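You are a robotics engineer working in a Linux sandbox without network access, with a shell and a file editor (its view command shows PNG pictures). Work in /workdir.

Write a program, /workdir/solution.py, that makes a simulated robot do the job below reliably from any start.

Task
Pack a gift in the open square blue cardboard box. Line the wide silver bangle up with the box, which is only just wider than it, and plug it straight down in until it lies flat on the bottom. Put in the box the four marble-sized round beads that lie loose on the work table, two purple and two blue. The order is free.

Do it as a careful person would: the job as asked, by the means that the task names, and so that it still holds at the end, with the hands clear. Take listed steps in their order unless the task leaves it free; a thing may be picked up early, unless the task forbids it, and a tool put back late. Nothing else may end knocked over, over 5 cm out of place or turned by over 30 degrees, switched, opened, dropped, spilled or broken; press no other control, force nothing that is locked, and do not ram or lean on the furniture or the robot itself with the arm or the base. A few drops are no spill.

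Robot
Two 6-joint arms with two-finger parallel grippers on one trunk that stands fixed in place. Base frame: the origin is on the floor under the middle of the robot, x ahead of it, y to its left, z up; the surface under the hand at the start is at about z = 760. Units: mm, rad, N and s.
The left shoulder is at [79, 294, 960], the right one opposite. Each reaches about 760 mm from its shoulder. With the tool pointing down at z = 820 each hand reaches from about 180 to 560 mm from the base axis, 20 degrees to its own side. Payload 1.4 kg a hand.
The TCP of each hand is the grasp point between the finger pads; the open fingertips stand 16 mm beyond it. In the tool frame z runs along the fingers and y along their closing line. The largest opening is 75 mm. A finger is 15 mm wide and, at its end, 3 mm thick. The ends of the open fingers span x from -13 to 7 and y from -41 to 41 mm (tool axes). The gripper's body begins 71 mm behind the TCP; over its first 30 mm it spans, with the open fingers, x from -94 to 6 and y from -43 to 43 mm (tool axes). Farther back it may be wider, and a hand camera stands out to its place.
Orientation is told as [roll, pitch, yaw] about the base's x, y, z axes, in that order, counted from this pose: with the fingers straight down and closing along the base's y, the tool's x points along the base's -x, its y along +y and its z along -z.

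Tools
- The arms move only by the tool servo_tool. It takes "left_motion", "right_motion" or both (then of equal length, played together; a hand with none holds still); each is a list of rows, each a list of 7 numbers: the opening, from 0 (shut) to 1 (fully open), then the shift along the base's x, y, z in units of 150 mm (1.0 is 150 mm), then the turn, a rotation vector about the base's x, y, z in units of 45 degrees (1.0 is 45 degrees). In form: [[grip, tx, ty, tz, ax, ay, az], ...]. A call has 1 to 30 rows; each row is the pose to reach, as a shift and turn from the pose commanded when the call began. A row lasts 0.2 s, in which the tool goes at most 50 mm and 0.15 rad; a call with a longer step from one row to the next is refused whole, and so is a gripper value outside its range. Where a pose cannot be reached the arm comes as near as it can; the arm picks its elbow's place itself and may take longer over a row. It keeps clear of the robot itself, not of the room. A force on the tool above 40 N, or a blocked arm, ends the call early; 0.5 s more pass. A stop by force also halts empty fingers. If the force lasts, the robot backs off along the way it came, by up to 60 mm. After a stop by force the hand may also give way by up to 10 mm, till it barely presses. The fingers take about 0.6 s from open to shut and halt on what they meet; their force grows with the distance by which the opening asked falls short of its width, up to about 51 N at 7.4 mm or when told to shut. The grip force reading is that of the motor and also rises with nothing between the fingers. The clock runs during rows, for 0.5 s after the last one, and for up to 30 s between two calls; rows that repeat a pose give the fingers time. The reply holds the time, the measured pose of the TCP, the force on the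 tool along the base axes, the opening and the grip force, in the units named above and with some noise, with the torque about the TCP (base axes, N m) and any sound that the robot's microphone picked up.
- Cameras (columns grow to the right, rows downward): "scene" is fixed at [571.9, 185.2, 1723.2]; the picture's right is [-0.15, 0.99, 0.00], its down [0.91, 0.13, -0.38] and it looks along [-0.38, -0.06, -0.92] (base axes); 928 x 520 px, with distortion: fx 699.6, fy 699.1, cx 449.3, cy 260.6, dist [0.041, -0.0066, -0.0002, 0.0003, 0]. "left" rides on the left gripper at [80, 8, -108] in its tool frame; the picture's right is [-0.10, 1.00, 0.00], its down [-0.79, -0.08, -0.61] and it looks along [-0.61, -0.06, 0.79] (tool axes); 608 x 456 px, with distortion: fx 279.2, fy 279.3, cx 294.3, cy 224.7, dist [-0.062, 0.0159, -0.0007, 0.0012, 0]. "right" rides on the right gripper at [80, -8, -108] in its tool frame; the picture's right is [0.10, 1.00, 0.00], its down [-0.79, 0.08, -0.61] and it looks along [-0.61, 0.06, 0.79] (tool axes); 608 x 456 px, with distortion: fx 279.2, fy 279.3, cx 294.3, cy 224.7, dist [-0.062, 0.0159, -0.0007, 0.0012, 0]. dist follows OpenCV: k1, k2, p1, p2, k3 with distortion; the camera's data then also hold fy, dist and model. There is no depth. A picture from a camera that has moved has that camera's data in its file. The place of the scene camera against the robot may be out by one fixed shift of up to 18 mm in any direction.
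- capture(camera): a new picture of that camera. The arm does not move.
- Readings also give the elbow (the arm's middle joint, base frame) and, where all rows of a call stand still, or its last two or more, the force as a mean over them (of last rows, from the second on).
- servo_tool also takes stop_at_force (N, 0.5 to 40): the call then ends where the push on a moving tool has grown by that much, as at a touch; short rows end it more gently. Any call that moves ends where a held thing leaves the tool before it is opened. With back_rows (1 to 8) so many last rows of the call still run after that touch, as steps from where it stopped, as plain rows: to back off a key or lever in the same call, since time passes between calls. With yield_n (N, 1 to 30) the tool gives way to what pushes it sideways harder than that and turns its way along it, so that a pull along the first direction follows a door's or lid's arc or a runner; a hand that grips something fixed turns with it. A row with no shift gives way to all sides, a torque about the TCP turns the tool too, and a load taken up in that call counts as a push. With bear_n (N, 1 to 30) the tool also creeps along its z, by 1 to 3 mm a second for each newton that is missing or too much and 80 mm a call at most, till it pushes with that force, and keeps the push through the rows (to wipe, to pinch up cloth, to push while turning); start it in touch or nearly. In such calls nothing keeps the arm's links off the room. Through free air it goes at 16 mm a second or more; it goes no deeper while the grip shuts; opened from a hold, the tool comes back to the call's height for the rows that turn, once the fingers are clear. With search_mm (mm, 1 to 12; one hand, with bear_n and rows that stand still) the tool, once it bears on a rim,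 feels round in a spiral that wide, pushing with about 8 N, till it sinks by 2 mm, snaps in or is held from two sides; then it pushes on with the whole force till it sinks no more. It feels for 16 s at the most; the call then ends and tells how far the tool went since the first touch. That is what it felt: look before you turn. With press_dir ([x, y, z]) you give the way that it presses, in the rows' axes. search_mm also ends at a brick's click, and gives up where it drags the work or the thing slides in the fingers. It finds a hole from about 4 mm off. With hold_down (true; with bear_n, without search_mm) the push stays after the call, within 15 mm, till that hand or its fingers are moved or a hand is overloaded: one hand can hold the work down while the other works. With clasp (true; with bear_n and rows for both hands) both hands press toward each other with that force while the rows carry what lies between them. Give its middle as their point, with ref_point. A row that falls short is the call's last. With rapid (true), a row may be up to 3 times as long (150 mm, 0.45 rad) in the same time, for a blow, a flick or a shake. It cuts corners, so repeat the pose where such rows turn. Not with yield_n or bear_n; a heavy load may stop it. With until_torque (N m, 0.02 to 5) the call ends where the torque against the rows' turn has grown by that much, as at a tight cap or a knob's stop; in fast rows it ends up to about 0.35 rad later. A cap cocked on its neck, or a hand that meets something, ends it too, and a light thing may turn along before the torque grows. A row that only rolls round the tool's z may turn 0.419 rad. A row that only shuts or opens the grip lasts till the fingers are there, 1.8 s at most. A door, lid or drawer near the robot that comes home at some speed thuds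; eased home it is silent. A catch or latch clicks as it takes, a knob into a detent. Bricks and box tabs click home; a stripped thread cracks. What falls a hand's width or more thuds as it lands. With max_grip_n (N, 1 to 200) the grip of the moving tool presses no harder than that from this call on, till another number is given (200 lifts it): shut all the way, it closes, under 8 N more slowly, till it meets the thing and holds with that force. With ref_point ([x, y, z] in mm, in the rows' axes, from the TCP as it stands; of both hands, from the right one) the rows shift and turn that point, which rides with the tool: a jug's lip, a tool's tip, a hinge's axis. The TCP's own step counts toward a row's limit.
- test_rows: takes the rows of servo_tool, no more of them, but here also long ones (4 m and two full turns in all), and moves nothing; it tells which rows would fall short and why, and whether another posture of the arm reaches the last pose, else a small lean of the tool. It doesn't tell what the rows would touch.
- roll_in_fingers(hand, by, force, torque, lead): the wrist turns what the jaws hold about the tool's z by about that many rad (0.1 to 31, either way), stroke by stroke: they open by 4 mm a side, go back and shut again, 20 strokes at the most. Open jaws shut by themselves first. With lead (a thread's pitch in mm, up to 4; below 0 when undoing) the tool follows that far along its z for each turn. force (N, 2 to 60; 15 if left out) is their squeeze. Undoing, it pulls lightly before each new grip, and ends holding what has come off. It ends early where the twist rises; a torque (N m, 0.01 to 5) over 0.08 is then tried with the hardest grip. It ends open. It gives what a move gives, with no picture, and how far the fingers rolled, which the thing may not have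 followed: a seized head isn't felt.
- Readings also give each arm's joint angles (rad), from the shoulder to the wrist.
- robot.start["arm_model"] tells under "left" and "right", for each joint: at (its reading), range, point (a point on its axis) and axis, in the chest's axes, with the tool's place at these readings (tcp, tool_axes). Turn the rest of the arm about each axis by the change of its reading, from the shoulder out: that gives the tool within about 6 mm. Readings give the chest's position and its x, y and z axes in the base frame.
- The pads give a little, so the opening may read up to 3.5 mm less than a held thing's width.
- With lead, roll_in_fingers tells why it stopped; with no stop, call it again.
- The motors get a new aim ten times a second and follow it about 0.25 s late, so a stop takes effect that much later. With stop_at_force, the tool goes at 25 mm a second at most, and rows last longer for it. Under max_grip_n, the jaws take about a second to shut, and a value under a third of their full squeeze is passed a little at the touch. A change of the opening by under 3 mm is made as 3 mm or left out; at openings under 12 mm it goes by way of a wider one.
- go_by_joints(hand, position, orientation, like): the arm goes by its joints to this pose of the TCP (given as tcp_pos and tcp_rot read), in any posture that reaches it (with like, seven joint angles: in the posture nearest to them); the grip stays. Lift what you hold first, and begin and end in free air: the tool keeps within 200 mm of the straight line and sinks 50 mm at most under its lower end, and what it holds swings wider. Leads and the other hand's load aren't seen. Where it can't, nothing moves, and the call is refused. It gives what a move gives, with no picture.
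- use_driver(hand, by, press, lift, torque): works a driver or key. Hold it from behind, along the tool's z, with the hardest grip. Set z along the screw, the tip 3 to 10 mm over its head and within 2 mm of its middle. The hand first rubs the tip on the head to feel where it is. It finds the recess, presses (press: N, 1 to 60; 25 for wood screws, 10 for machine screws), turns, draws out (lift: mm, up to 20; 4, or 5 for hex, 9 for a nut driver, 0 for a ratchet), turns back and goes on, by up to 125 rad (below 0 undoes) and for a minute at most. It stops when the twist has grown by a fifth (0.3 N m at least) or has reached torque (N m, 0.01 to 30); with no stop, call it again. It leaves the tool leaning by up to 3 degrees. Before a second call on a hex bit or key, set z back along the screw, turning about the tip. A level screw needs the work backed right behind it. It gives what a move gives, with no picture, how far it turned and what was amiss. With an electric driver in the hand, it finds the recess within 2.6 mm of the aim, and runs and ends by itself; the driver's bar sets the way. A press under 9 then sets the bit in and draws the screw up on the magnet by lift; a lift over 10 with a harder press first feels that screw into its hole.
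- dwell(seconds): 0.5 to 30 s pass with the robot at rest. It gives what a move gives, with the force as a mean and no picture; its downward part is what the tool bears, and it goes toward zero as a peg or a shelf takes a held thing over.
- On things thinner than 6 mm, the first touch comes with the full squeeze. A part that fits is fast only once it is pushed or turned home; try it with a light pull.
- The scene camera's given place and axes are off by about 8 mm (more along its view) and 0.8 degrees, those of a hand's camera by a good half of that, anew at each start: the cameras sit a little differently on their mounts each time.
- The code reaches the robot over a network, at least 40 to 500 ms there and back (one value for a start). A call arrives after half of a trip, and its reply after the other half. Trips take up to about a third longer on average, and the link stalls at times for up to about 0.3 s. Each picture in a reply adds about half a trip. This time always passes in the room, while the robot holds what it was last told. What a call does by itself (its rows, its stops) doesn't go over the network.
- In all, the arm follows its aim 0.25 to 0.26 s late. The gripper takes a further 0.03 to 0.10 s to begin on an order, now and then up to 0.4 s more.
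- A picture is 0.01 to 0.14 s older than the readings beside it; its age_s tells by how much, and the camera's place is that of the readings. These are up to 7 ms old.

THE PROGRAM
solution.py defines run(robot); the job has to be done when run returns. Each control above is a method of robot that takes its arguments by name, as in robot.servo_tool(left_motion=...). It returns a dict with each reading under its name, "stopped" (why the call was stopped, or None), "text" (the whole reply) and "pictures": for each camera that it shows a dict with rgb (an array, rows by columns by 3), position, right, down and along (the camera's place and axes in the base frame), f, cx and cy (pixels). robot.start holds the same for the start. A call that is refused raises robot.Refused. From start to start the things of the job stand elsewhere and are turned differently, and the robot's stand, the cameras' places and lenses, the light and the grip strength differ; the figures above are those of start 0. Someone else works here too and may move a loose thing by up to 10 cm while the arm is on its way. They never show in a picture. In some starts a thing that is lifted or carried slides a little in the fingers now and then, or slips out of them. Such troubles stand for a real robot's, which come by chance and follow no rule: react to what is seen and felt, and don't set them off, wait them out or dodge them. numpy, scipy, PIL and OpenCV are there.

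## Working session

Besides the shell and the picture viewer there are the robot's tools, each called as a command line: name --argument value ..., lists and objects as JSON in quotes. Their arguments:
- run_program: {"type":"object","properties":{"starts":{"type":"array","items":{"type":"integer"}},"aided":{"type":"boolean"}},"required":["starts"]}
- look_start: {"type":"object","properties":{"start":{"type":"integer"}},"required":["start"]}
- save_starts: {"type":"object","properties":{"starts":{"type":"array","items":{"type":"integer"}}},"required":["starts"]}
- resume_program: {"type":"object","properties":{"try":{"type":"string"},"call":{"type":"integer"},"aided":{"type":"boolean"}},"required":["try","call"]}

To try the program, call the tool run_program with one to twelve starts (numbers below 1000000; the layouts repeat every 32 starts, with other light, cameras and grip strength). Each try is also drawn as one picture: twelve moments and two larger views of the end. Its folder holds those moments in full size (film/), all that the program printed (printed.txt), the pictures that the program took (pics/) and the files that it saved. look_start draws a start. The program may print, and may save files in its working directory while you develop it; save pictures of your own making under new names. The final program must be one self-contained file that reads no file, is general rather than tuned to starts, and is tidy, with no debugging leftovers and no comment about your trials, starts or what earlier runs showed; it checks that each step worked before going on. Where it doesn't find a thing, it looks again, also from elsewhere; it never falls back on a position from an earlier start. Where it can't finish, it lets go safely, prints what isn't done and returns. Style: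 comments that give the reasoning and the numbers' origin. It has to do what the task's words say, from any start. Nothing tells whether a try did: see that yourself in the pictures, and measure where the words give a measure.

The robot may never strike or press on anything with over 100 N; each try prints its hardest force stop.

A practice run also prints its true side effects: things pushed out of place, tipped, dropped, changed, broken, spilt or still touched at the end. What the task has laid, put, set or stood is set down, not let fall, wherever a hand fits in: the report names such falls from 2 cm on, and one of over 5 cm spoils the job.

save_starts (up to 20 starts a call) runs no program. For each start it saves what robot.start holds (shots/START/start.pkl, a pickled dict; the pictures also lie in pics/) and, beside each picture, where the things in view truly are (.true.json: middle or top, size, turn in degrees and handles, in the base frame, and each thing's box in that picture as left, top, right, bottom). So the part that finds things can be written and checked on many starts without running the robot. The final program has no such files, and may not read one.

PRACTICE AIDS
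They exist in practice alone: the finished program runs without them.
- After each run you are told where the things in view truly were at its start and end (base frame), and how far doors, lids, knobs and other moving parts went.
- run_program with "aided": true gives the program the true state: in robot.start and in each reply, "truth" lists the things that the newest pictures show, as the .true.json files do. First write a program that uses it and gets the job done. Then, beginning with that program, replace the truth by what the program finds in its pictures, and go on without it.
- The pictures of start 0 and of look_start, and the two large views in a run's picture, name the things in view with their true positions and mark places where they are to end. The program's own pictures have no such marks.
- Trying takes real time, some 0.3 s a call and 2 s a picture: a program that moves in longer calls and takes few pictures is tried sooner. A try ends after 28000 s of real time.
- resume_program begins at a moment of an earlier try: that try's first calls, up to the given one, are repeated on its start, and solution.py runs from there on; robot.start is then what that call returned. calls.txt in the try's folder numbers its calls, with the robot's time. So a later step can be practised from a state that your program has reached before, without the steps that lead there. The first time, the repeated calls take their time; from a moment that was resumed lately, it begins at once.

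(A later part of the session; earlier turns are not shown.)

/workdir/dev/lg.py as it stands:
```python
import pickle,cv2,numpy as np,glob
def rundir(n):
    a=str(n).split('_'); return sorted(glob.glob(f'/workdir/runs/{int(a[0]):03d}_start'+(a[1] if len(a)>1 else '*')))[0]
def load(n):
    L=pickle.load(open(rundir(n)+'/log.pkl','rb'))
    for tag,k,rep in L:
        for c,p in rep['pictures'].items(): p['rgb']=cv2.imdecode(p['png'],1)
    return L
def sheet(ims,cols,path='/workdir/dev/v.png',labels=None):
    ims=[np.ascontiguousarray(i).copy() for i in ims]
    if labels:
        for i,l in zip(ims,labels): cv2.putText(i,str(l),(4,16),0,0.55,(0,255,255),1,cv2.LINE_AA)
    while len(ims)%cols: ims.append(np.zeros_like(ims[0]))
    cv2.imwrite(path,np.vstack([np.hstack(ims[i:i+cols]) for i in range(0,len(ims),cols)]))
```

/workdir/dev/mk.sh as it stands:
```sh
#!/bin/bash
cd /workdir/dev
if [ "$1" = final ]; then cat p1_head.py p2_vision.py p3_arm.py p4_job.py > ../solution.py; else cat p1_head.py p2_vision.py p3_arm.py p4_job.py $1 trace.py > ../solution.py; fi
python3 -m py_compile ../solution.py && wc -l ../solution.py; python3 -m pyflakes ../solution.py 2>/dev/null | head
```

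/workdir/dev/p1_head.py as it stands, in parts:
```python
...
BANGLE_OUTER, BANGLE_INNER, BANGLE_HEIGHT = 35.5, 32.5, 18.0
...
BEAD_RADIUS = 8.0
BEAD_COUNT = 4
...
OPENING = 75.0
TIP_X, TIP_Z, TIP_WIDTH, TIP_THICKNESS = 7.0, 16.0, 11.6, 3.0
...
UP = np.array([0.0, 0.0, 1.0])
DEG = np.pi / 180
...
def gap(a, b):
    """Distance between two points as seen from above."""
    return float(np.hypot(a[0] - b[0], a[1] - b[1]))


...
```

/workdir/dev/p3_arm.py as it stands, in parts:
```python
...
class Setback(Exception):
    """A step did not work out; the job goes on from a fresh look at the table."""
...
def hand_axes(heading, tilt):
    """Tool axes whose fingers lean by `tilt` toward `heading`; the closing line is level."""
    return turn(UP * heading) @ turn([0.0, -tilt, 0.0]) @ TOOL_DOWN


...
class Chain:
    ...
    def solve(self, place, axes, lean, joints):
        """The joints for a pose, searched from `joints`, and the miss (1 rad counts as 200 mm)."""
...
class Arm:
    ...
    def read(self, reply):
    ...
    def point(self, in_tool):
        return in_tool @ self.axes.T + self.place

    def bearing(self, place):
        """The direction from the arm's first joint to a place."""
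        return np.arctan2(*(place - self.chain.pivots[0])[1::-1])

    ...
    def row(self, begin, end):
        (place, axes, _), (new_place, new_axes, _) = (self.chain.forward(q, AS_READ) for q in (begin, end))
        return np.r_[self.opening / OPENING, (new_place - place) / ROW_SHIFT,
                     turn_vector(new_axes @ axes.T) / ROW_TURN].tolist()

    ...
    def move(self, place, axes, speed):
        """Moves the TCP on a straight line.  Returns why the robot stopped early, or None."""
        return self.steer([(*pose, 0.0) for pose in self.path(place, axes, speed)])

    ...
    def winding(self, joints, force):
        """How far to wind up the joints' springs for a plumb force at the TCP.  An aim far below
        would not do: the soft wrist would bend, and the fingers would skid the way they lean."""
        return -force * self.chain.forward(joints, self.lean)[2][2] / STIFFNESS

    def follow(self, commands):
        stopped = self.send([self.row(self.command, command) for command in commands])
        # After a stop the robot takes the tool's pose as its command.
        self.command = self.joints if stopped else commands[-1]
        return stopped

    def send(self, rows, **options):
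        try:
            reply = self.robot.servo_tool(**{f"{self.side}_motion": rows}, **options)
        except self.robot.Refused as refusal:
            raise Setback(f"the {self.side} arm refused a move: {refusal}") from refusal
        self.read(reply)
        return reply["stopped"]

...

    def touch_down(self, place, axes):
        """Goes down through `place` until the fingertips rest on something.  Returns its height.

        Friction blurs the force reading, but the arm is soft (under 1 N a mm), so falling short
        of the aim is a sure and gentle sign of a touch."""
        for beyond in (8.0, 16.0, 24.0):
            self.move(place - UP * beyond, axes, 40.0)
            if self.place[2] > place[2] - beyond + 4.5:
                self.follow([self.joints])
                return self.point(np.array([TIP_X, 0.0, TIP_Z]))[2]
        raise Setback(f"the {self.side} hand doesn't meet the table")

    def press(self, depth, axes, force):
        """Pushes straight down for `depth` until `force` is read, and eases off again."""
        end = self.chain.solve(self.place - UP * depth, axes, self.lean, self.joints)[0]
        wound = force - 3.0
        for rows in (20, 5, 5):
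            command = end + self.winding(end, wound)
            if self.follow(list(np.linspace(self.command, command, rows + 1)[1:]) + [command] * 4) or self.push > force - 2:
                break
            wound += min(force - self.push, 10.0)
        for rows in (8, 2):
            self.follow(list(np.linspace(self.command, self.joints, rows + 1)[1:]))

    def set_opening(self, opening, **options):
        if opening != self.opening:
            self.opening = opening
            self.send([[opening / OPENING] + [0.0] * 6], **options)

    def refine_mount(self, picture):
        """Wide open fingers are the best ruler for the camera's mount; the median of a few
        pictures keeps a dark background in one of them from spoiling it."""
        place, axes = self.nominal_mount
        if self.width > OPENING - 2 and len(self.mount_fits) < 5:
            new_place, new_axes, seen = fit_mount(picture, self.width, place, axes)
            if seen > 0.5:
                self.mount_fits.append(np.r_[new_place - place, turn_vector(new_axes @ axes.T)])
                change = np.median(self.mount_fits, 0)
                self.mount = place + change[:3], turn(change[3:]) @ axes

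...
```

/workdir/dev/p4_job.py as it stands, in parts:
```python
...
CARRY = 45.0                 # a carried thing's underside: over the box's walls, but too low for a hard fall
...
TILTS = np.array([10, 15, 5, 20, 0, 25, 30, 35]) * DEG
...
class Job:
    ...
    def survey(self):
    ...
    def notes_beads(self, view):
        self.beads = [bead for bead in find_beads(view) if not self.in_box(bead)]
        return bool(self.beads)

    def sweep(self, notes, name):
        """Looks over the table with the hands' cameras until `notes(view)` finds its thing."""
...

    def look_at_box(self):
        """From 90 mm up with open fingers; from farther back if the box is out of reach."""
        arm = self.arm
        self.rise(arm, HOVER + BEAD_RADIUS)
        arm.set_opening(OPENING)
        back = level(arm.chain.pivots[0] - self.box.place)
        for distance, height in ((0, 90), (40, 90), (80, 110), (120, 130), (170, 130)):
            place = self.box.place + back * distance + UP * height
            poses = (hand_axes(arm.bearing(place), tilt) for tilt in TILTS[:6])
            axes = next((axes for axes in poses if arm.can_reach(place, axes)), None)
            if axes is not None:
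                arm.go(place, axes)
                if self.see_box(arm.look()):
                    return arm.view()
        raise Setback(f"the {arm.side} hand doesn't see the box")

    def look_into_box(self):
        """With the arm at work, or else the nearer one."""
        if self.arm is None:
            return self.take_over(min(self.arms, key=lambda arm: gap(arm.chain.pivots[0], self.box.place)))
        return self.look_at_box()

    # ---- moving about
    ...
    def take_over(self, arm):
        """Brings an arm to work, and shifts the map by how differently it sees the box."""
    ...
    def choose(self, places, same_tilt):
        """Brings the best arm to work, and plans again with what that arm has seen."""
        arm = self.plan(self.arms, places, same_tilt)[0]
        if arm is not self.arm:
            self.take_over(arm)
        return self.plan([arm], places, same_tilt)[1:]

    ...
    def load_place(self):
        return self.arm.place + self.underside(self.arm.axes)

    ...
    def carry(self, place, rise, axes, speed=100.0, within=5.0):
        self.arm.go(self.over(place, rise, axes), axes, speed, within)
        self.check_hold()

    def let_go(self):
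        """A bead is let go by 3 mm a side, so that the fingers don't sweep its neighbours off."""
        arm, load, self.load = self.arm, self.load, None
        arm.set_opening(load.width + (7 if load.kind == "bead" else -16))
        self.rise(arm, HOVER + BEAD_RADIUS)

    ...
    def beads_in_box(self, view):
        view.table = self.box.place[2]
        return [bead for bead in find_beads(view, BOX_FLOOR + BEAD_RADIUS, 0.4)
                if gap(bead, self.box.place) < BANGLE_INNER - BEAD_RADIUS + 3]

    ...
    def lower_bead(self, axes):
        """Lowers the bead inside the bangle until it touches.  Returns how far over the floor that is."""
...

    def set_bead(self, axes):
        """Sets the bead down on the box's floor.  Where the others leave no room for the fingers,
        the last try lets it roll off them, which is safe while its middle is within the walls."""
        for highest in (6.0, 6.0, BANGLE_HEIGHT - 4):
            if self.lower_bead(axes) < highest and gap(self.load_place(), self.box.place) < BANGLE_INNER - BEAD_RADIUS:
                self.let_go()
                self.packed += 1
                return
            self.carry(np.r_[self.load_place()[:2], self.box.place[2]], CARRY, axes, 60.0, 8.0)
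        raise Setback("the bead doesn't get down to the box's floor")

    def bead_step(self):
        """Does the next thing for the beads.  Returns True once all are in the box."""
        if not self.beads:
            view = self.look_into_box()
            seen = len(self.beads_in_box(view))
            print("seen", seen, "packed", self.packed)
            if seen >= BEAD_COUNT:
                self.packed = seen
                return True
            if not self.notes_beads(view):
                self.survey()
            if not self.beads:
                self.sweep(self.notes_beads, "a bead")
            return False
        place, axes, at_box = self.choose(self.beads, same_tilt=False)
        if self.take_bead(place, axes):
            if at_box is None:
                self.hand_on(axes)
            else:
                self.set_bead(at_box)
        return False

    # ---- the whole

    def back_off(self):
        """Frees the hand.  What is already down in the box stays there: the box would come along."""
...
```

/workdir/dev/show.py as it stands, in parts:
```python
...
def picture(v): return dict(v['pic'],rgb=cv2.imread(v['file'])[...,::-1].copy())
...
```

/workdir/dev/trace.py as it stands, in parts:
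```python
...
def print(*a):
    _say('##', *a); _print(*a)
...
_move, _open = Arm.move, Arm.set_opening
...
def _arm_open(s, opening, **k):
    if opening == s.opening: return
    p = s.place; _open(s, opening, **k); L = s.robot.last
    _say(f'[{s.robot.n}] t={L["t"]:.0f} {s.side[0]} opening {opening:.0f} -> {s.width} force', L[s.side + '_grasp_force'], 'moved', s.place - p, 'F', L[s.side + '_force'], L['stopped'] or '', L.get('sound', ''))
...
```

```bash
cd /workdir/dev; cat p2_vision.py
```

```text
# ---------------------------------------------------------------------------------- pictures

def camera_axes(picture):
    return nearest_rotation(np.array([picture["right"], picture["down"], picture["along"]]).T)


GAMMA = 2.2


def chroma(rgb):
    """(log blue/red, log green/red): colour without brightness, so shadows drop out.
    The 4 grey levels that are added calm the grain in dark places."""
    log = np.log(rgb + 4.0)
    return np.stack([log[..., 2] - log[..., 0], log[..., 1] - log[..., 0]], -1)


class View:
    """A picture with its lens, the camera's pose in the base frame and the table's height."""

    def __init__(self, picture, place=None, axes=None, table=TABLE_Z):
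        self.image = np.asarray(picture["rgb"], np.float32)
        self.light = (self.image / 255) ** GAMMA          # a lens mixes light, not grey levels
        self.covered = np.zeros(self.image.shape[:2], np.uint8)
        self.place = np.array(picture["position"] if place is None else place, float)
        self.axes = camera_axes(picture) if axes is None else axes
        self.table = table
        self.focal = np.array([picture["f"], picture.get("fy", picture["f"])], float)
        self.centre = np.array([picture["cx"], picture["cy"]], float)
        self.dist = np.array(picture.get("dist", np.zeros(5)), float)
        self.size = np.array(self.image.shape[1::-1])
        self.table_tint = self._table_tint()
        self.tint = chroma(cv2.GaussianBlur(self.image, (0, 0), 0.8)) - self.table_tint

    def _table_tint(self):
        """The table fills most of the work area, so its colour serves as the white balance.
        The darker half of the samples is left out: that is where the gripper is."""
        grid = np.mgrid[300:620:8, -450:450:8].reshape(2, -1).T
        pixels = self.pixel(np.c_[grid, np.full(len(grid), self.table)])
        pixels = pixels[self.shows(pixels)]
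        colours = self.sample(pixels) if len(pixels) > 50 else self.image[::8, ::8].reshape(-1, 3)
        light = colours.sum(1)
        return np.median(chroma(colours[light >= np.median(light)]), 0)

    def lens(self, points):
        """Pixels of points given in the camera's axes (OpenCV's distortion model)."""
        depth = np.maximum(points[..., 2], 1e-3)
        x, y = np.clip(points[..., 0] / depth, -2, 2), np.clip(points[..., 1] / depth, -2, 2)
        k1, k2, p1, p2, k3 = self.dist
        r2 = x * x + y * y
        radial = 1 + r2 * (k1 + r2 * (k2 + r2 * k3))
        return np.stack([x * radial + 2 * p1 * x * y + p2 * (r2 + 2 * x * x),
                         y * radial + p1 * (r2 + 2 * y * y) + 2 * p2 * x * y], -1) * self.focal + self.centre

    def pixel(self, points):
        return self.lens((np.asarray(points, float) - self.place) @ self.axes)

    def rays(self, pixels):
        """Unit directions in the base frame."""
        matrix = np.array([[self.focal[0], 0, self.centre[0]], [0, self.focal[1], self.centre[1]], [0, 0, 1]])
        flat = cv2.undistortPointsIter(np.asarray(pixels, float).reshape(-1, 1, 2), matrix, self.dist,
                                       None, None, (cv2.TERM_CRITERIA_COUNT, 20, 0))[:, 0]
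        return unit(np.c_[flat, np.ones(len(flat))]) @ self.axes.T

    def on_level(self, pixel, height):
        """Where a pixel's ray meets the level `height` over the table; None if it never does."""
        ray = self.rays(pixel)[0]
        if ray[2] > -0.1:
            return None
        return self.place + ray * (self.table + height - self.place[2]) / ray[2]

    def shows(self, pixels, margin=3):
        """Which pixels are in the picture and not covered by the hand or by what it holds."""
        column, row = np.moveaxis(np.clip(np.round(pixels), 0, self.size - 1).astype(int), -1, 0)
        return np.all((pixels >= margin) & (pixels <= self.size - 1 - margin), -1) & (self.covered[row, column] == 0)

    def cover(self, points, margin):
        """Marks the convex hull of these points, and `margin` pixels round it, as covered."""
        hull = cv2.convexHull(np.round(self.pixel(points)).astype(np.int32))
        cv2.fillConvexPoly(self.covered, hull, 1)
        cv2.polylines(self.covered, [hull], True, 1, 2 * margin + 1)

    def sample(self, pixels, image=None):
        image = self.image if image is None else image
        where = [pixels[..., 1], pixels[..., 0]]
        if image.ndim == 2:
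            return map_coordinates(image, where, order=1, mode="nearest")
        return np.stack([map_coordinates(image[..., c], where, order=1, mode="nearest")
                         for c in range(image.shape[2])], -1)

    def scale(self, point):
        """Pixels per mm at a point."""
        return self.focal[0] / max((point - self.place) @ self.axes[:, 2], 1.0)


# Colours against the table's: the box is bluer and greener; both kinds of bead are far bluer
# than green, which neither the box (about +0.3) nor the grey gripper (+0.15) is.
def is_teal(tint):
    return (tint[..., 0] > 0.42) & (tint[..., 1] > 0.26) & (tint[..., 0] - tint[..., 1] < 0.48)


def is_bead_coloured(tint):
    return tint[..., 0] - tint[..., 1] > 0.52


def is_plain(tint):
    """Table, its shadows, or bare metal: on the way from the table's beige to grey."""
    return (np.abs(tint[..., 0] - 0.05) < 0.28) & (np.abs(tint[..., 1] - 0.42 * tint[..., 0]) < 0.08)


def is_not_blue(tint):
    return tint[..., 0] < 0.2


def blobs(mask, smallest):
    """(centre, area, pixels) of each connected patch of a mask."""
    count, labels, stats, centres = cv2.connectedComponentsWithStats(mask.astype(np.uint8))
    for i in range(1, count):
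        x, y, width, height, area = stats[i]
        if area >= smallest:
            rows, columns = np.nonzero(labels[y:y + height, x:x + width] == i)
            yield centres[i], area, np.c_[columns + x, rows + y]


def robust(miss):
    """Residuals whose squares give Cauchy's loss, so that stray points hardly count."""
    return np.sign(miss) * np.sqrt(np.log1p(miss ** 2))


def box_edge(view, inside, outside):
    """The rim is much bluer than the table.  The walls' foot hardly is, as the table's own
    light falls on it, but it is far darker than a shadow."""
    bluer = chroma(inside)[..., 0] - chroma(outside)[..., 0]
    darker = (outside[..., 0] + 4) / (inside[..., 0] + 4)
    return is_not_blue(chroma(outside) - view.table_tint) & ((bluer > 0.35) | (bluer > 0.06) & (darker > 1.8))


def bead_edge(view, inside, outside):
    return is_bead_coloured(chroma(inside) - view.table_tint) & ~is_bead_coloured(chroma(outside) - view.table_tint)


def finger_edge(view, inside, outside):
    return outside.mean(-1) > 1.3 * inside.mean(-1) + 5


def trace_outline(view, pixels, outward, reach, is_edge):
    """Looks up to `reach` pixels to both sides of a guessed outline for the true one.

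    The outline is where the light is half way between that of its two sides; blur does not
    shift that point.  Returns the outline's pixels, and which of them are good."""
    step, side = 0.25, 8                                  # the sides are judged 2 px off
    offsets = np.arange(-reach - 3, reach + 3 + step / 2, step)
    light = gaussian_filter1d(view.sample(pixels[:, None] + outward[:, None] * offsets[:, None], view.light), 1, axis=1)
    colours = 255 * light ** (1 / GAMMA)
    fits = is_edge(view, colours[:, 4:-4 - 2 * side], colours[:, 4 + 2 * side:-4])
    jump = np.linalg.norm(colours[:, 8 + side:-side] - colours[:, side:-8 - side], axis=2) * fits
    found, good = pixels.copy(), np.zeros(len(pixels), bool)
    for i in np.nonzero(jump.max(1) > 0)[0]:
        j = int(np.argmax(jump[i])) + 4 + side
        inner = light[i, j - side - 2:j - side + 1].mean(0)
        outer = light[i, j + side + 2:j + side + 5].mean(0)
        share = (light[i, j - side:j + side + 1] - outer) @ (inner - outer) / np.sum((inner - outer) ** 2)
        crossings = np.nonzero((share[:-1] >= 0.5) & (share[1:] < 0.5))[0]
        if len(crossings) == 1:
            k = crossings[0]
            found[i] += outward[i] * (offsets[j - side + k] + step * (share[k] - 0.5) / (share[k] - share[k + 1]))
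            good[i] = True
    return found, good & view.shows(found)


# A finger's outline as its hand's camera sees it: down the outer edge, across the end, and up
# the far edge of the gripping face.  Tool axes; y counts from the gripping face outward.
FINGER_OUTLINE = np.array([[7.6, 18.2, -38], [7.4, 12.5, -24], [7.3, 7.5, -11.4], [7.1, 5.05, 3], [7, 2.9, 16],
                           [7, 0, 16], [-4.6, 0, 16], [-21.8, 0.2, -4], [-38, 1.5, -22]])


def finger_outline(width):
    """Points about 2 mm apart along both fingers' outlines, the way that the outline runs at
    each, and the side (+1 or -1) of the finger."""
    points, ways, sides = [], [], []
    for side in (-1, 1):
        corners = (FINGER_OUTLINE + [0, width / 2, 0]) * [1, side, 1]
        for a, b in zip(corners, corners[1:]):
            count = max(2, int(np.linalg.norm(b - a) / 2))
            points.append(a + np.outer((np.arange(count) + 1) / (count + 1), b - a))
            ways.append(np.tile(unit(b - a), (count, 1)))
            sides += [side] * count
    return np.vstack(points), np.vstack(ways), np.array(sides)


def fit_mount(picture, width, place, axes):
    """Where a hand's camera really sits in its tool frame, from the outline of the fingers.
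    `place` and `axes` are its nominal mount.  Returns the mount and the share of the outline
    that was seen."""
    view = View(picture)
    view.place, view.axes = place, axes
    points, ways, sides = finger_outline(width)
    pixels = view.pixel(points)
    along = unit(view.pixel(points + ways) - pixels)
    normals = along[:, ::-1] * [1, -1] * -sides[:, None]
    # First the shift, within 12 mm, that best lays the outline on dark-to-light edges.
    shifts = np.mgrid[-12:12.1:1, -12:12.1:1, -12:12.1:3].reshape(3, -1).T @ axes.T
    trial = view.pixel(points[::2] - shifts[:, None])
    grey = cv2.GaussianBlur(np.log(view.image.mean(2) + 8), (0, 0), 1.2)
    rise = view.sample(trial + 2 * normals[::2], grey) - view.sample(trial - 2 * normals[::2], grey)
    x = np.r_[shifts[np.argmax(np.tanh(rise / 0.4).sum(1))], 0, 0, 0]

    def outline(x):
        return view.lens((points - place - x[:3]) @ turn(x[3:]) @ axes)

    for reach in (4, 2, 1):
        found, good = trace_outline(view, outline(x), normals, reach, finger_edge)

        def misfit(x):
            miss = np.sum((outline(x) - found) * normals, 1)[good]
            return np.r_[robust(miss / (0.25 * reach)) / 3, x[:3] / 4, x[3:] / (0.3 * DEG)]

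        x = least_squares(misfit, x, x_scale=[1] * 3 + [0.005] * 3, method="lm").x
    close = good & (np.abs(np.sum((outline(x) - found) * normals, 1)) < 0.6)
    return place + x[:3], turn(x[3:]) @ axes, min(close[sides > 0].mean(), close[sides < 0].mean())


# A box: the middle of its underside, its axes, and how many pixels of its outline were seen.
Box = namedtuple("Box", "place axes seen")
BOX_CORNERS = np.array([[x * BOX_HALF, y * BOX_HALF, z] for z in (0, BOX_HEIGHT)
                        for x, y in ((-1, -1), (1, -1), (1, 1), (-1, 1))])


def box_outline(view, place, axes):
    """Points along the box's outline (in its own axes), their pixels and outward normals."""
    corners = view.pixel(BOX_CORNERS @ axes.T + place)
    hull = cv2.convexHull(corners.astype(np.float32), returnPoints=False)[:, 0]
    points, normals = [np.zeros((0, 3))], [np.zeros((0, 2))]
    for a, b in zip(hull, np.roll(hull, -1)):
        along = corners[b] - corners[a]
        length = np.linalg.norm(along)
        if 8 < length < 1000:
            share = np.linspace(3 / length, 1 - 3 / length, int(length / 2))[:, None]
            normal = np.array([along[1], -along[0]]) / length
            points.append(BOX_CORNERS[a] * (1 - share) + BOX_CORNERS[b] * share)
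            normals.append(np.tile(normal * np.sign(normal @ (corners[a] - corners.mean(0))), (len(share), 1)))
    points = np.vstack(points)
    return points, view.pixel(points @ axes.T + place), np.vstack(normals)


def fit_box(view, place, axes, tilt_spread, height_spread, search=8.0, least_seen=0.75):
    """Fits the box's outline, starting up to `search` mm off.  The spreads tell how far it may
    seem to lean and to be off the table, which is how far the camera's pose may be wrong."""
    first = max(3.0, search * view.scale(place))
    for reach in (first, max(3.0, first / 2), 3.0, 1.5, 1.5):
        points, pixels, normals = box_outline(view, place, axes)
        found, good = trace_outline(view, pixels, normals, round(reach), box_edge)
        if good.sum() < 20:
            return None
        noise = max(0.25, reach / 6)

        def misfit(x):
            new_place, new_axes = place + x[3:], turn(x[:3]) @ axes
            miss = np.sum((view.pixel(points[good] @ new_axes.T + new_place) - found[good]) * normals[good], 1)
            # Neighbouring points err alike, so about twelve of them count as one measurement.
            return np.r_[robust(miss / noise) / 3.5, new_axes[:2, 2] / tilt_spread,
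                         (new_place[2] - view.table) / height_spread, x[3:] / 50]

        x = least_squares(misfit, np.zeros(6), x_scale=[0.01] * 3 + [1] * 3, method="lm").x
        place, axes = place + x[3:], turn(x[:3]) @ axes
    miss = np.sum((view.pixel(points @ axes.T + place) - found) * normals, 1)
    close = good & (np.abs(miss) < 1.0)
    # Edges that face all ways pin the box down; one or two alone would not.
    spread = np.linalg.eigvalsh(np.cov(normals[close].T))[0] if close.sum() > 10 else 0.0
    seen = close.sum() / max(view.shows(found).sum(), 1)
    if close.mean() < 0.3 or seen < least_seen or spread < 0.04:
        return None
    return Box(place, axes, seen)


def find_box(view, tilt_spread, height_spread, least_seen=0.75):
    """The box anywhere in the picture, or None."""
    mask = cv2.morphologyEx(is_teal(view.tint).astype(np.uint8), cv2.MORPH_OPEN, np.ones((3, 3)))
    mask = cv2.morphologyEx(mask, cv2.MORPH_CLOSE, np.ones((7, 7)))
    for centre, area, pixels in sorted(blobs(mask, 200), key=lambda blob: -blob[1])[:3]:
        middle = view.on_level(centre, BOX_HEIGHT / 2)
        if middle is None or not in_work_area(middle) or area < 0.2 * (2 * BOX_HALF * view.scale(middle)) ** 2:
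            continue
        place = middle - UP * BOX_HEIGHT / 2
        # Start from the turn whose outline reaches as far as the patch does in all directions.
        ways = np.array([np.cos(np.arange(24) * 15 * DEG), np.sin(np.arange(24) * 15 * DEG)])
        extent = (pixels @ ways).max(0)
        turns = [turn(UP * yaw) for yaw in np.arange(0, 90, 5) * DEG]
        turns.sort(key=lambda axes: np.abs((view.pixel(BOX_CORNERS @ axes.T + place) @ ways).max(0) - extent).sum())
        for axes in turns[:6:5]:
            box = fit_box(view, place, axes, tilt_spread, height_spread, 12.0, least_seen)
            if box:
                return box
    return None


def fit_bead(view, centre, distance):
    """Fits a ball's outline, which is a cone of rays.  Returns its axis, the distance that the
    cone's width gives, and the share of the outline that was seen."""
    axis, sine = view.rays(centre)[0], BEAD_RADIUS / distance
    angles = np.arange(48) * np.pi / 24
    for reach in (max(2, round(0.4 * sine * view.focal[0])), 2, 1):
        across = unit(np.cross(axis, view.axes[:, 1]))
        cone = axis * np.sqrt(1 - sine ** 2) + sine * (np.outer(np.cos(angles), across)
                                                       + np.outer(np.sin(angles), np.cross(axis, across)))
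        pixels = view.pixel(view.place + cone)
        found, good = trace_outline(view, pixels, unit(pixels - pixels.mean(0)), reach, bead_edge)
        if good.sum() < 14:
            return None
        rays, weight = view.rays(found), good.astype(float)
        for _ in range(6):
            # On the cone, ray . axis / cos(half angle) = 1: linear in the scaled axis.
            scaled = np.linalg.lstsq(rays * weight[:, None], weight, rcond=None)[0]
            axis, half = unit(scaled), np.arccos(np.clip(1 / np.linalg.norm(scaled), 0.9, 1))
            miss = (np.arccos(np.clip(rays @ axis, -1, 1)) - half) * view.focal[0]
            weight = good / np.sqrt(1 + (miss / 0.3) ** 4)
        sine = max(np.sin(half), 1e-3)
    return axis, BEAD_RADIUS / sine, np.mean(good & (np.abs(miss) < 0.6))


def find_beads(view, height=BEAD_RADIUS, least_seen=0.6):
    """The middles of all blue or purple balls of the beads' size that are `height` over the table."""
    mask = cv2.morphologyEx(is_bead_coloured(view.tint).astype(np.uint8), cv2.MORPH_CLOSE, np.ones((3, 3)))
    beads = []
    for centre, area, pixels in blobs(mask, 20):
        place = view.on_level(centre, height)
        if place is None or not in_work_area(place):
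            continue
        radius = BEAD_RADIUS * view.scale(place)
        count = area / (np.pi * radius ** 2)
        if not 0.3 < count < 5:
            continue
        # Beads that touch make one patch: try its parts too.
        starts = [centre]
        for parts in range(2, min(BEAD_COUNT, int(count + 1.7)) + 1):
            starts += list(split(pixels, parts))
        for start in starts:
            fit = fit_bead(view, start, np.linalg.norm(place - view.place))
            if fit is None or fit[2] < least_seen or fit[0][2] > -0.1:
                continue
            axis, distance, _ = fit
            on_table = (view.table + height - view.place[2]) / axis[2]
            bead = view.place + axis * on_table
            # The other beads on the bench are half this size.
            if 0.75 < distance / on_table < 1.3 and all(gap(bead, other) > BEAD_RADIUS for other in beads):
                beads.append(bead)
    return beads


def split(pixels, parts):
    """Middles of `parts` compact pieces of a patch (k-means from far-apart seeds)."""
    seeds = [pixels[np.argmax(np.linalg.norm(pixels - pixels.mean(0), axis=1))]]
    while len(seeds) < parts:
        seeds.append(pixels[np.argmax(np.min([np.linalg.norm(pixels - s, axis=1) for s in seeds], 0))])
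    seeds = np.array(seeds, float)
    for _ in range(6):
        owner = np.argmin(np.linalg.norm(pixels[:, None] - seeds, axis=2), 1)
        seeds = np.array([pixels[owner == k].mean(0) if (owner == k).any() else seeds[k] for k in range(parts)])
    return seeds


# The bangle: the middle of its top rim, its axis, and the share of the rim that was seen.
Ring = namedtuple("Ring", "place axis seen")


def circle(place, axis, radius, count=120):
    angles = np.arange(count) * 2 * np.pi / count
    first = unit(np.cross(axis, [0.0, 1.0, 0.0]))
    return place + radius * (np.outer(np.cos(angles), first) + np.outer(np.sin(angles), np.cross(axis, first)))


def rim_candidates(view):
    """The bangle's sides mirror the table and hardly show, but its top mirrors the room as a
    thin light or dark line.  In a map of the level of that top, this looks for circles along
    which such a line runs.  Each line counts the same however strong it is, so that clutter
    with a few hard edges loses against a faint whole circle."""
    grid = np.stack(np.mgrid[WORK_X[0] - 40:WORK_X[1] + 40, WORK_Y[0] - 40:WORK_Y[1] + 40], -1)
    pixels = view.pixel(np.dstack([grid, np.full(grid.shape[:2], view.table + BANGLE_HEIGHT)]))
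    grey = np.log(view.image.mean(2) + 12)
    level = cv2.remap(grey, pixels.astype(np.float32), None, cv2.INTER_LINEAR, borderMode=cv2.BORDER_REPLICATE)
    level = cv2.GaussianBlur(level, (0, 0), 1.3)
    xx, yy, xy = (cv2.Sobel(level, -1, dx, dy, ksize=3) / 4 for dx, dy in ((0, 2), (2, 0), (1, 1)))
    # The line's direction as a doubled angle, the same for light and dark lines.
    plain = cv2.erode(is_plain(view.tint).astype(np.uint8), np.ones((5, 5)))
    usable = view.shows(pixels) * cv2.remap(plain, pixels.astype(np.float32), None, cv2.INTER_NEAREST)
    gain = np.sign(xx + yy) * usable / (np.hypot(xx - yy, 2 * xy) + 0.008)
    cosine, sine = ((xx - yy) * gain).astype(np.float32), (2 * xy * gain).astype(np.float32)
    kx, ky = np.mgrid[-42:43, -42:43]
    doubled = 2 * np.arctan2(ky, kx)
    score = np.zeros(level.shape, np.float32)
    for radius in BANGLE_RIM + np.array([-2.0, 0.0, 2.0]):    # the camera's height is uncertain
        band = np.exp(-0.5 * ((np.hypot(kx, ky) - radius) / 1.3) ** 2)
        band /= band.sum()
        score = np.maximum(score, cv2.filter2D(cosine, -1, band * np.cos(doubled), borderType=cv2.BORDER_CONSTANT)
                           + cv2.filter2D(sine, -1, band * np.sin(doubled), borderType=cv2.BORDER_CONSTANT))
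    for _ in range(3):
        i, j = np.unravel_index(np.argmax(score), score.shape)
        yield np.r_[grid[i, j], view.table + BANGLE_HEIGHT], float(score[i, j])
        score[max(0, i - 25):i + 25, max(0, j - 25):j + 25] = 0


def fit_rim(view, place, axis, tilt_spread, place_spread, on_blue):
    """Fits a circle to the line along the bangle's top, starting up to 4 mm off.  The spreads
    tell how far the start is to be trusted (for its place: along x, y and z).  Against the blue
    box that line is always the lighter, above all in red, and the dark lines are gaps."""
    grey = np.log((view.image[..., 0] if on_blue else view.image.mean(2)) + 12)
    start_place, start_axis = place, axis
    scale = view.scale(place)
    width = max(1.0, 1.0 * scale)                         # half the line's width, in pixels
    for reach in (4.0 * scale, 2.0 * scale, 1.5 * scale, 1.5 * scale):
        pixels = view.pixel(circle(place, axis, BANGLE_RIM))
        along = unit(np.roll(pixels, 1, 0) - np.roll(pixels, -1, 0))
        normals = along[:, ::-1] * [1, -1]
        offsets = np.arange(-reach - 4 * width, reach + 4 * width, 0.25)
        profile = view.sample(pixels[:, None] + normals[:, None] * offsets[:, None], grey)
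        # How far a place stands out from both its sides: a line does, a mere edge does not.
        shift = int(round(2 * width / 0.25))
        smooth = gaussian_filter1d(profile, 1.0 * width, axis=1)
        rise, fall = smooth - np.roll(smooth, shift, 1), smooth - np.roll(smooth, -shift, 1)
        line = np.maximum(np.minimum(rise, fall), 0.0 if on_blue else np.maximum(-np.maximum(rise, fall), 0.0))
        line = gaussian_filter1d(line ** 2, 2.5 * width, axis=1) * (np.abs(offsets) <= reach)
        good = (line.max(1) > 0.03 ** 2) & view.shows(pixels)
        found = pixels + normals * offsets[np.argmax(line, 1)][:, None]
        if good.sum() < 25:
            return None
        noise = max(0.5, reach / 5)

        def miss_of(x):
            ring = (circle(place, axis, BANGLE_RIM) - place) @ turn([x[3], x[4], 0]).T + place + x[:3]
            return np.sum((view.pixel(ring) - found) * normals, 1)

        def misfit(x):
            return np.r_[robust(miss_of(x)[good] / noise) / 2.5, (place + x[:3] - start_place) / place_spread,
                         (turn([x[3], x[4], 0]) @ axis - start_axis) / tilt_spread]

        x = least_squares(misfit, np.zeros(5), x_scale=[1, 1, 1, 0.02, 0.02], method="lm").x
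        close = good & (np.abs(miss_of(x)) < max(0.8, 0.6 * scale))
        seen = np.mean(close * np.minimum(np.sqrt(line.max(1)) / 0.4, 1.0))      # faint stretches count less
        place, axis = place + x[:3], turn([x[3], x[4], 0]) @ axis
    return Ring(place, axis, seen)


def best_rim(view, starts, tilt_spread, place_spread, on_blue=False):
    rings = [fit_rim(view, place, UP, tilt_spread, np.array(place_spread), on_blue) for place in starts]
    return max((ring for ring in rings if ring), key=lambda ring: ring.seen, default=None)


def find_bangle(view, least_score, near, within):
    """The bangle where it lies flat on the table, at most `within` mm from `near`, or None.
    The shadow along its foot is a circle too, and seems nearer: so fits also start beyond."""
    for place, score in rim_candidates(view):
        if score > least_score and in_work_area(place) and gap(place, near) < within:
            away = unit((place - view.place) * [1, 1, 0])
            return best_rim(view, [place + away * step for step in (0, 6, 12, 18)], 1.5 * DEG, (20.0, 20.0, 12.0))
    return None
```

```bash
cd /workdir; grep -h -o "stopped[^,]*" runs/0{19,20,21}*/printed.txt | sort | uniq -c | sort -rn | head; cat dev/trace.py; ls runs | tail -12; cat dev/tt.py
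```

```text
# ---- dev tracing
import pickle as _pk, time as _tm
np.set_printoptions(precision=1, suppress=True, linewidth=200)
_LOG = []
_OUT = []
def _say(*a):
    _OUT.append(' '.join(str(x) for x in a))
_print = print
def print(*a):
    _say('##', *a); _print(*a)
class _Robot:
    def __init__(s, r):
        s._r = r; s.start = r.start; s.Refused = r.Refused; s.n = 0; s.last = r.start; s.truth = None
        _LOG.append(('start', _pack(r.start)))
    def __getattr__(s, name):
        def call(**k):
            rep = getattr(s._r, name)(**k); s.n += 1
            if name != 'test_rows': _LOG.append((name, s.n, {a: b for a, b in k.items()}, _pack(rep)))
            if name == 'servo_tool': s.last = rep
            if name == 'test_rows': _say(f'[{s.n}] test', rep['text'][:150])
            if name == 'capture':
                _say(f'[{s.n}] capture', k['camera']); rep['pictures'][k['camera']]['n'] = s.n; s.truth = rep.get('truth')
            return rep
        return call
def _pack(rep):
    rep = dict(rep)
    rep['pictures'] = {c: {k: v for k, v in p.items() if k != 'rgb'} for c, p in rep.get('pictures', {}).items()}
    return rep
_VIEWS = []
_vinit = View.__init__
def _view_init(s, picture, *a, **k):
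    _vinit(s, picture, *a, **k); s.n = picture.get('n', 0); s.pic = {k: v for k, v in picture.items() if k != 'rgb'}; s.found = []; s.info = {}
    _VIEWS.append(s)
    for v in _VIEWS[:-6]:
        if v.size[0] < 700: v.image = v.light = v.tint = None
View.__init__ = _view_init
def _wrap(name):
    f = globals()[name]
    def g(view, *a, **k):
        t = _tm.process_time(); _wrap.depth += 1
        try: r = f(view, *a, **k)
        finally: _wrap.depth -= 1
        if _wrap.depth == 0:
            for x in (r if isinstance(r, list) else [r]):
                if x is not None: view.found.append(('Bead', (x, x, 1)) if isinstance(x, np.ndarray) else (type(x).__name__, tuple(x)))
            def d(x):
                if x is None: return 'None'
                if isinstance(x, Box): return f'Box {x.place} yaw {np.degrees(np.arctan2(x.axes[1,0],x.axes[0,0]))%90:.1f} lean {x.axes[:2,2]/DEG} {x.seen:.2f}'
                if isinstance(x, Ring): return f'Ring {x.place} lean {x.axis[:2]/DEG} {x.seen:.2f}'
                return f'Bead {x}'
            _say(f'     {name}', ' | '.join(d(x) for x in (r if isinstance(r, list) else [r])), f'({_tm.process_time()-t:.1f}s)')
        return r
    globals()[name] = g
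_wrap.depth = 0
for _n in ('fit_box', 'find_box', 'fit_rim', 'best_rim', 'find_bangle', 'find_beads'): _wrap(_n)
_aview = Arm.view
def _arm_view(s):
    v = _aview(s); v.info = dict(side=s.side, place=s.place, axes=s.axes, width=s.width, mount=s.mount, lean=s.lean, joints=s.joints); return v
Arm.view = _arm_view
_move, _open = Arm.move, Arm.set_opening
def _arm_move(s, place, axes, speed, **k):
    d = place - s.place; r = _move(s, place, axes, speed, **k); L = s.robot.last
    _say(f'[{s.robot.n}] t={L["t"]:.0f} {s.side[0]} to', place, 'rpy', Rotation.from_matrix(axes @ TOOL_DOWN).as_euler('xyz') / DEG, 'd', d, 'err', s.place - place, turn_vector(s.axes @ axes.T) / DEG, 'F', L[s.side + '_force'], 'w', s.width, (r or '')[:200], L.get('sound', ''))
    return r
def _arm_open(s, opening, **k):
    if opening == s.opening: return
    p = s.place; _open(s, opening, **k); L = s.robot.last
    _say(f'[{s.robot.n}] t={L["t"]:.0f} {s.side[0]} opening {opening:.0f} -> {s.width} force', L[s.side + '_grasp_force'], 'moved', s.place - p, 'F', L[s.side + '_force'], L['stopped'] or '', L.get('sound', ''))
Arm.move, Arm.set_opening = _arm_move, _arm_open
_follow = Arm.follow
def _arm_follow(s, commands, **k):
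    import sys
    p, A = s.place, s.axes; r = _follow(s, commands, **k); L = s.robot.last
    if sys._getframe(1).f_code.co_name == 'press' or sys._getframe(2).f_code.co_name == 'level_off':
        _say(f'[{s.robot.n}] t={L["t"]:.0f} {s.side[0]} press moved', s.place - p, 'turned', turn_vector(s.axes @ A.T) / DEG, 'F', L[s.side + '_force'], L[s.side + '_ft_torque'], 'w', s.width, (r or '')[:200], L.get('sound', ''))
    return r
Arm.follow = _arm_follow
_run = run
def run(robot):
    try: _run(_Robot(robot))
    except Exception:
        import traceback; _say(traceback.format_exc()); _print(traceback.format_exc()[-600:])
    finally:
        open('trace.txt', 'w').write('\n'.join(_OUT) + '\n')
        _pk.dump(dict(log=_LOG, views=[dict(n=v.n, pic=v.pic, place=v.place, axes=v.axes, table=v.table, found=v.found, info=v.info, covered=cv2.imencode('.png', v.covered)[1]) for v in _VIEWS if v.found or v.info or v.size[0] > 700]), open('trace.pkl', 'wb'))
020_start38
020_start39
020_start40
020_start41
020_start42
020_start43
021_start34
021_start38
021_start42
022_start39
023_start39
024_start39
"""tt.py run lo hi [words]: compact trace with truth"""
import sys,pickle,re,numpy as np
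from lg import rundir
d=rundir(sys.argv[1]); lo,hi=int(sys.argv[2]),int(sys.argv[3]); words=(sys.argv[4] if len(sys.argv)>4 else 'bangle,gift').split(',')
T={e[1]:e[3].get('truth') or [] for e in pickle.load(open(d+'/trace.pkl','rb'))['log'][1:] if e[0]=='capture'}
n=0; out=[]
for l in open(d+'/trace.txt'):
    l=l.rstrip(); m=re.match(r'\[(\d+)\]',l)
    if m: n=int(m.group(1))
    if not lo<=n<=hi or 'test every' in l: continue
    l=re.sub(r' \(\d\.\ds\)','',l); l=re.sub(r'(?<=\d)\. ',' ',l); l=re.sub(r'(?<=\d)\.\]',']',l); l=re.sub(r' +',' ',l).replace('[ ','[').replace(' ]',']')
    l=re.sub(r'stopped in row \d+ \(\w+ hand\): ','STOP ',l)
    if 'capture' in l: l=l.replace('capture ','')+' TRUE '+' '.join('%s(%d,%d,%d/%d)'%(t['name'].split()[-1][:3],*t['centre'],t.get('tilt',0)) for t in T.get(n,[]) if any(w in t['name'] for w in words) and 'centre' in t)
    if ' to [' in l: l=re.sub(r' d \[.*?\] err',' err',l); l=re.sub(r'(err \[.*?\]) \[.*?\]',r'\1',l)
    if l.startswith(' ') and out: out[-1]+=' |'+re.sub(r'(fit_|find_|best_)\w+ ','',l)
    else: out.append(l)
print('\n'.join(o[:300] for o in out))
```

```bash
cd /workdir; grep -h -o "stopped in row.*" runs/0{15,16,17,18,19,20,21}*/trace.txt | sed 's/[0-9]\+/N/g' | cut -c1-170 | sort | uniq -c | sort -rn | head; grep -n "press moved" runs/021_start38/trace.txt | cut -c1-260
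```

```text
      2 stopped in row N (left hand): the force on the tool passed its limit at N N (the readings are from after the stop); the commanded pose is now the measured one 
52:[37] t=65 l press moved [ -6.3   5.  -15.9] turned [-2.5 13.8  0.8] F [-4.2, 2.5, 2.0] [0.06, -0.1, 0.02] w 51.1  
55:[39] t=72 l press moved [-5.3  3.5 -8.4] turned [-0.8  0.4 -0.1] F [0.3, -0.2, 24.7] [-0.01, -0.07, -0.02] w 51.1  
56:[40] t=72 l press moved [ 4.3 -1.1  5.5] turned [ 0.3 -1.3 -0.2] F [1.3, -1.7, 1.6] [0.1, -0.02, 0.04] w 51.8 stopped in row 1 (left hand): the force on the tool passed its limit at 49 N (the readings are from after the stop); the commanded pose is now the 
57:[41] t=80 l press moved [-0.   0.   0.1] turned [-0. -0. -0.] F [0.8, -2.6, 0.8] [0.08, -0.09, 0.02] w 51.8  
58:[42] t=81 l press moved [0. 0. 0.] turned [0. 0. 0.] F [1.3, -0.2, 0.6] [0.11, -0.04, -0.01] w 51.8  
```

```bash
cd /workdir/dev; cp p3_arm.py p3_v5.py; cp p4_job.py p4_v5.py; python3 - <<'E'
import re
s=open('p3_arm.py').read()
a=s.index('    def touch_down(self'); b=s.index('    def refine_mount(self')
s=s[:a]+'''    def touch_down(self, place, axes):
        """Goes down through `place` until the fingertips rest on something.  Returns its height.

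        Friction blurs both the force and the place that are read.  But the arm is soft (under 1 N a
        mm), so falling well short of the aim, or a little short with a push, is a gentle sign of it."""
        for beyond in (8.0, 16.0, 24.0, 32.0):
            self.move(place - UP * beyond, axes, 40.0)
            short = self.place[2] - (place[2] - beyond)
            if short > 12 or short > 4.5 and self.push > 6:
                self.follow([self.joints])
                return self.point(np.array([TIP_X, 0.0, TIP_Z]))[2]
        raise Setback(f"the {self.side} hand doesn't meet the table")

    def press(self, depth, axes, force):
        """Pushes straight down for `depth` until `force` is read, and eases off again.
        The robot stops a push at 40 N and backs off; then it is done again more gently."""
        end = self.chain.solve(self.place - UP * depth, axes, self.lean, self.joints)[0]
        wound, rows = force - 3.0, 20
        for _ in range(4):
            command = end + self.winding(end, wound)
            stopped = self.follow(list(np.linspace(self.command, command, rows + 1)[1:]) + [command] * 4)
            if not stopped and self.push > force - 2:
                break
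            wound, rows = (wound - 5.0, 20) if stopped else (wound + min(force - self.push, 10.0), 5)
        for rows in (8, 2):
            self.follow(list(np.linspace(self.command, self.joints, rows + 1)[1:]))

    def set_opening(self, *openings, **options):
        """Goes through these openings, one a row."""
        if openings[-1] != self.opening:
            self.opening = openings[-1]
            self.send([[opening / OPENING] + [0.0] * 6 for opening in openings], **options)

'''+s[b:]
open('p3_arm.py','w').write(s)

s=open('p4_job.py').read()
s=s.replace('''        """A bead is let go by 3 mm a side, so that the fingers don't sweep its neighbours off."""
        arm, load, self.load = self.arm, self.load, None
        arm.set_opening(load.width + (7 if load.kind == "bead" else -16))
''','''        """A bead is let go little by little and by 2 mm a side only: fingers that snap open
        overshoot, and would kick its neighbours and the light box."""
        arm, load, self.load = self.arm, self.load, None
        steps = [-2.5, -2.5, 1.0, 1.0, 4.5] if load.kind == "bead" else [-16.0]
        arm.set_opening(*(load.width + step for step in steps))
''')
a=s.index('    def set_bead(self'); b=s.index('        place, axes, at_box = self.choose(self.beads')
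s=s[:a]+'''    def set_bead(self, axes):
        """Sets the bead down on the box's floor.  Where it or a finger lands on another bead, that
        one rolls aside, and the next try is planned from a new picture."""
        for _ in range(5):
            if self.lower_bead(axes) < 6.0 and gap(self.load_place(), self.box.place) < BANGLE_INNER - BEAD_RADIUS:
                self.let_go()
                self.packed += 1
                return
            self.carry(np.r_[self.load_place()[:2], self.box.place[2]], CARRY, axes, 60.0, 8.0)
        raise Setback("the bead doesn't get down to the box's floor")

    def count_packed(self):
        """Beads hide one another and merge with their images in the bangle, so a count that falls
        short is repeated from both sides.  Returns the last picture."""
        expected, most = min(self.packed, BEAD_COUNT), 0
        for swerve in (0.0, 50 * DEG, -50 * DEG):
            view = self.look_into_box(swerve)
            most = max(most, len(self.beads_in_box(view)))
            print("seen", most, "packed", self.packed)
            if most >= expected:
                break
        self.packed = most
        return view

    def bead_step(self):
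        """Does the next thing for the beads.  Returns True once all are in the box."""
        if not self.beads:
            view = self.count_packed()
            if self.packed >= BEAD_COUNT:
                return True
            if not self.notes_beads(view):
                self.survey()
            if not self.beads:
                self.sweep(self.notes_beads, "a bead")
            return False
'''+s[b:]
s=s.replace('''    def look_at_box(self):''','''    def look_at_box(self, swerve=0.0):''')
s=s.replace('''poses = (hand_axes(arm.bearing(place), tilt) for tilt in TILTS[:6])''','''poses = (hand_axes(arm.bearing(place) + swerve, tilt) for tilt in TILTS[:6])''')
s=s.replace('''    def look_into_box(self):
        """With the arm at work, or else the nearer one."""
        if self.arm is None:
            return self.take_over(min(self.arms, key=lambda arm: gap(arm.chain.pivots[0], self.box.place)))
        return self.look_at_box()
''','''    def look_into_box(self, swerve=0.0):
        """With the arm at work, or else the nearer one."""
        if self.arm is None:
            return self.take_over(min(self.arms, key=lambda arm: gap(arm.chain.pivots[0], self.box.place)))
        return self.look_at_box(swerve)
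''')
open('p4_job.py','w').write(s)

s=open('trace.py').read()
s=s.replace('''def _arm_open(s, opening, **k):
    if opening == s.opening: return
    p = s.place; _open(s, opening, **k);''','''def _arm_open(s, *openings, **k):
    opening = openings[-1]
    if opening == s.opening: return
    p = s.place; _open(s, *openings, **k);''')
open('trace.py','w').write(s)
E
./mk.sh
```

```text
1541 ../solution.py
```

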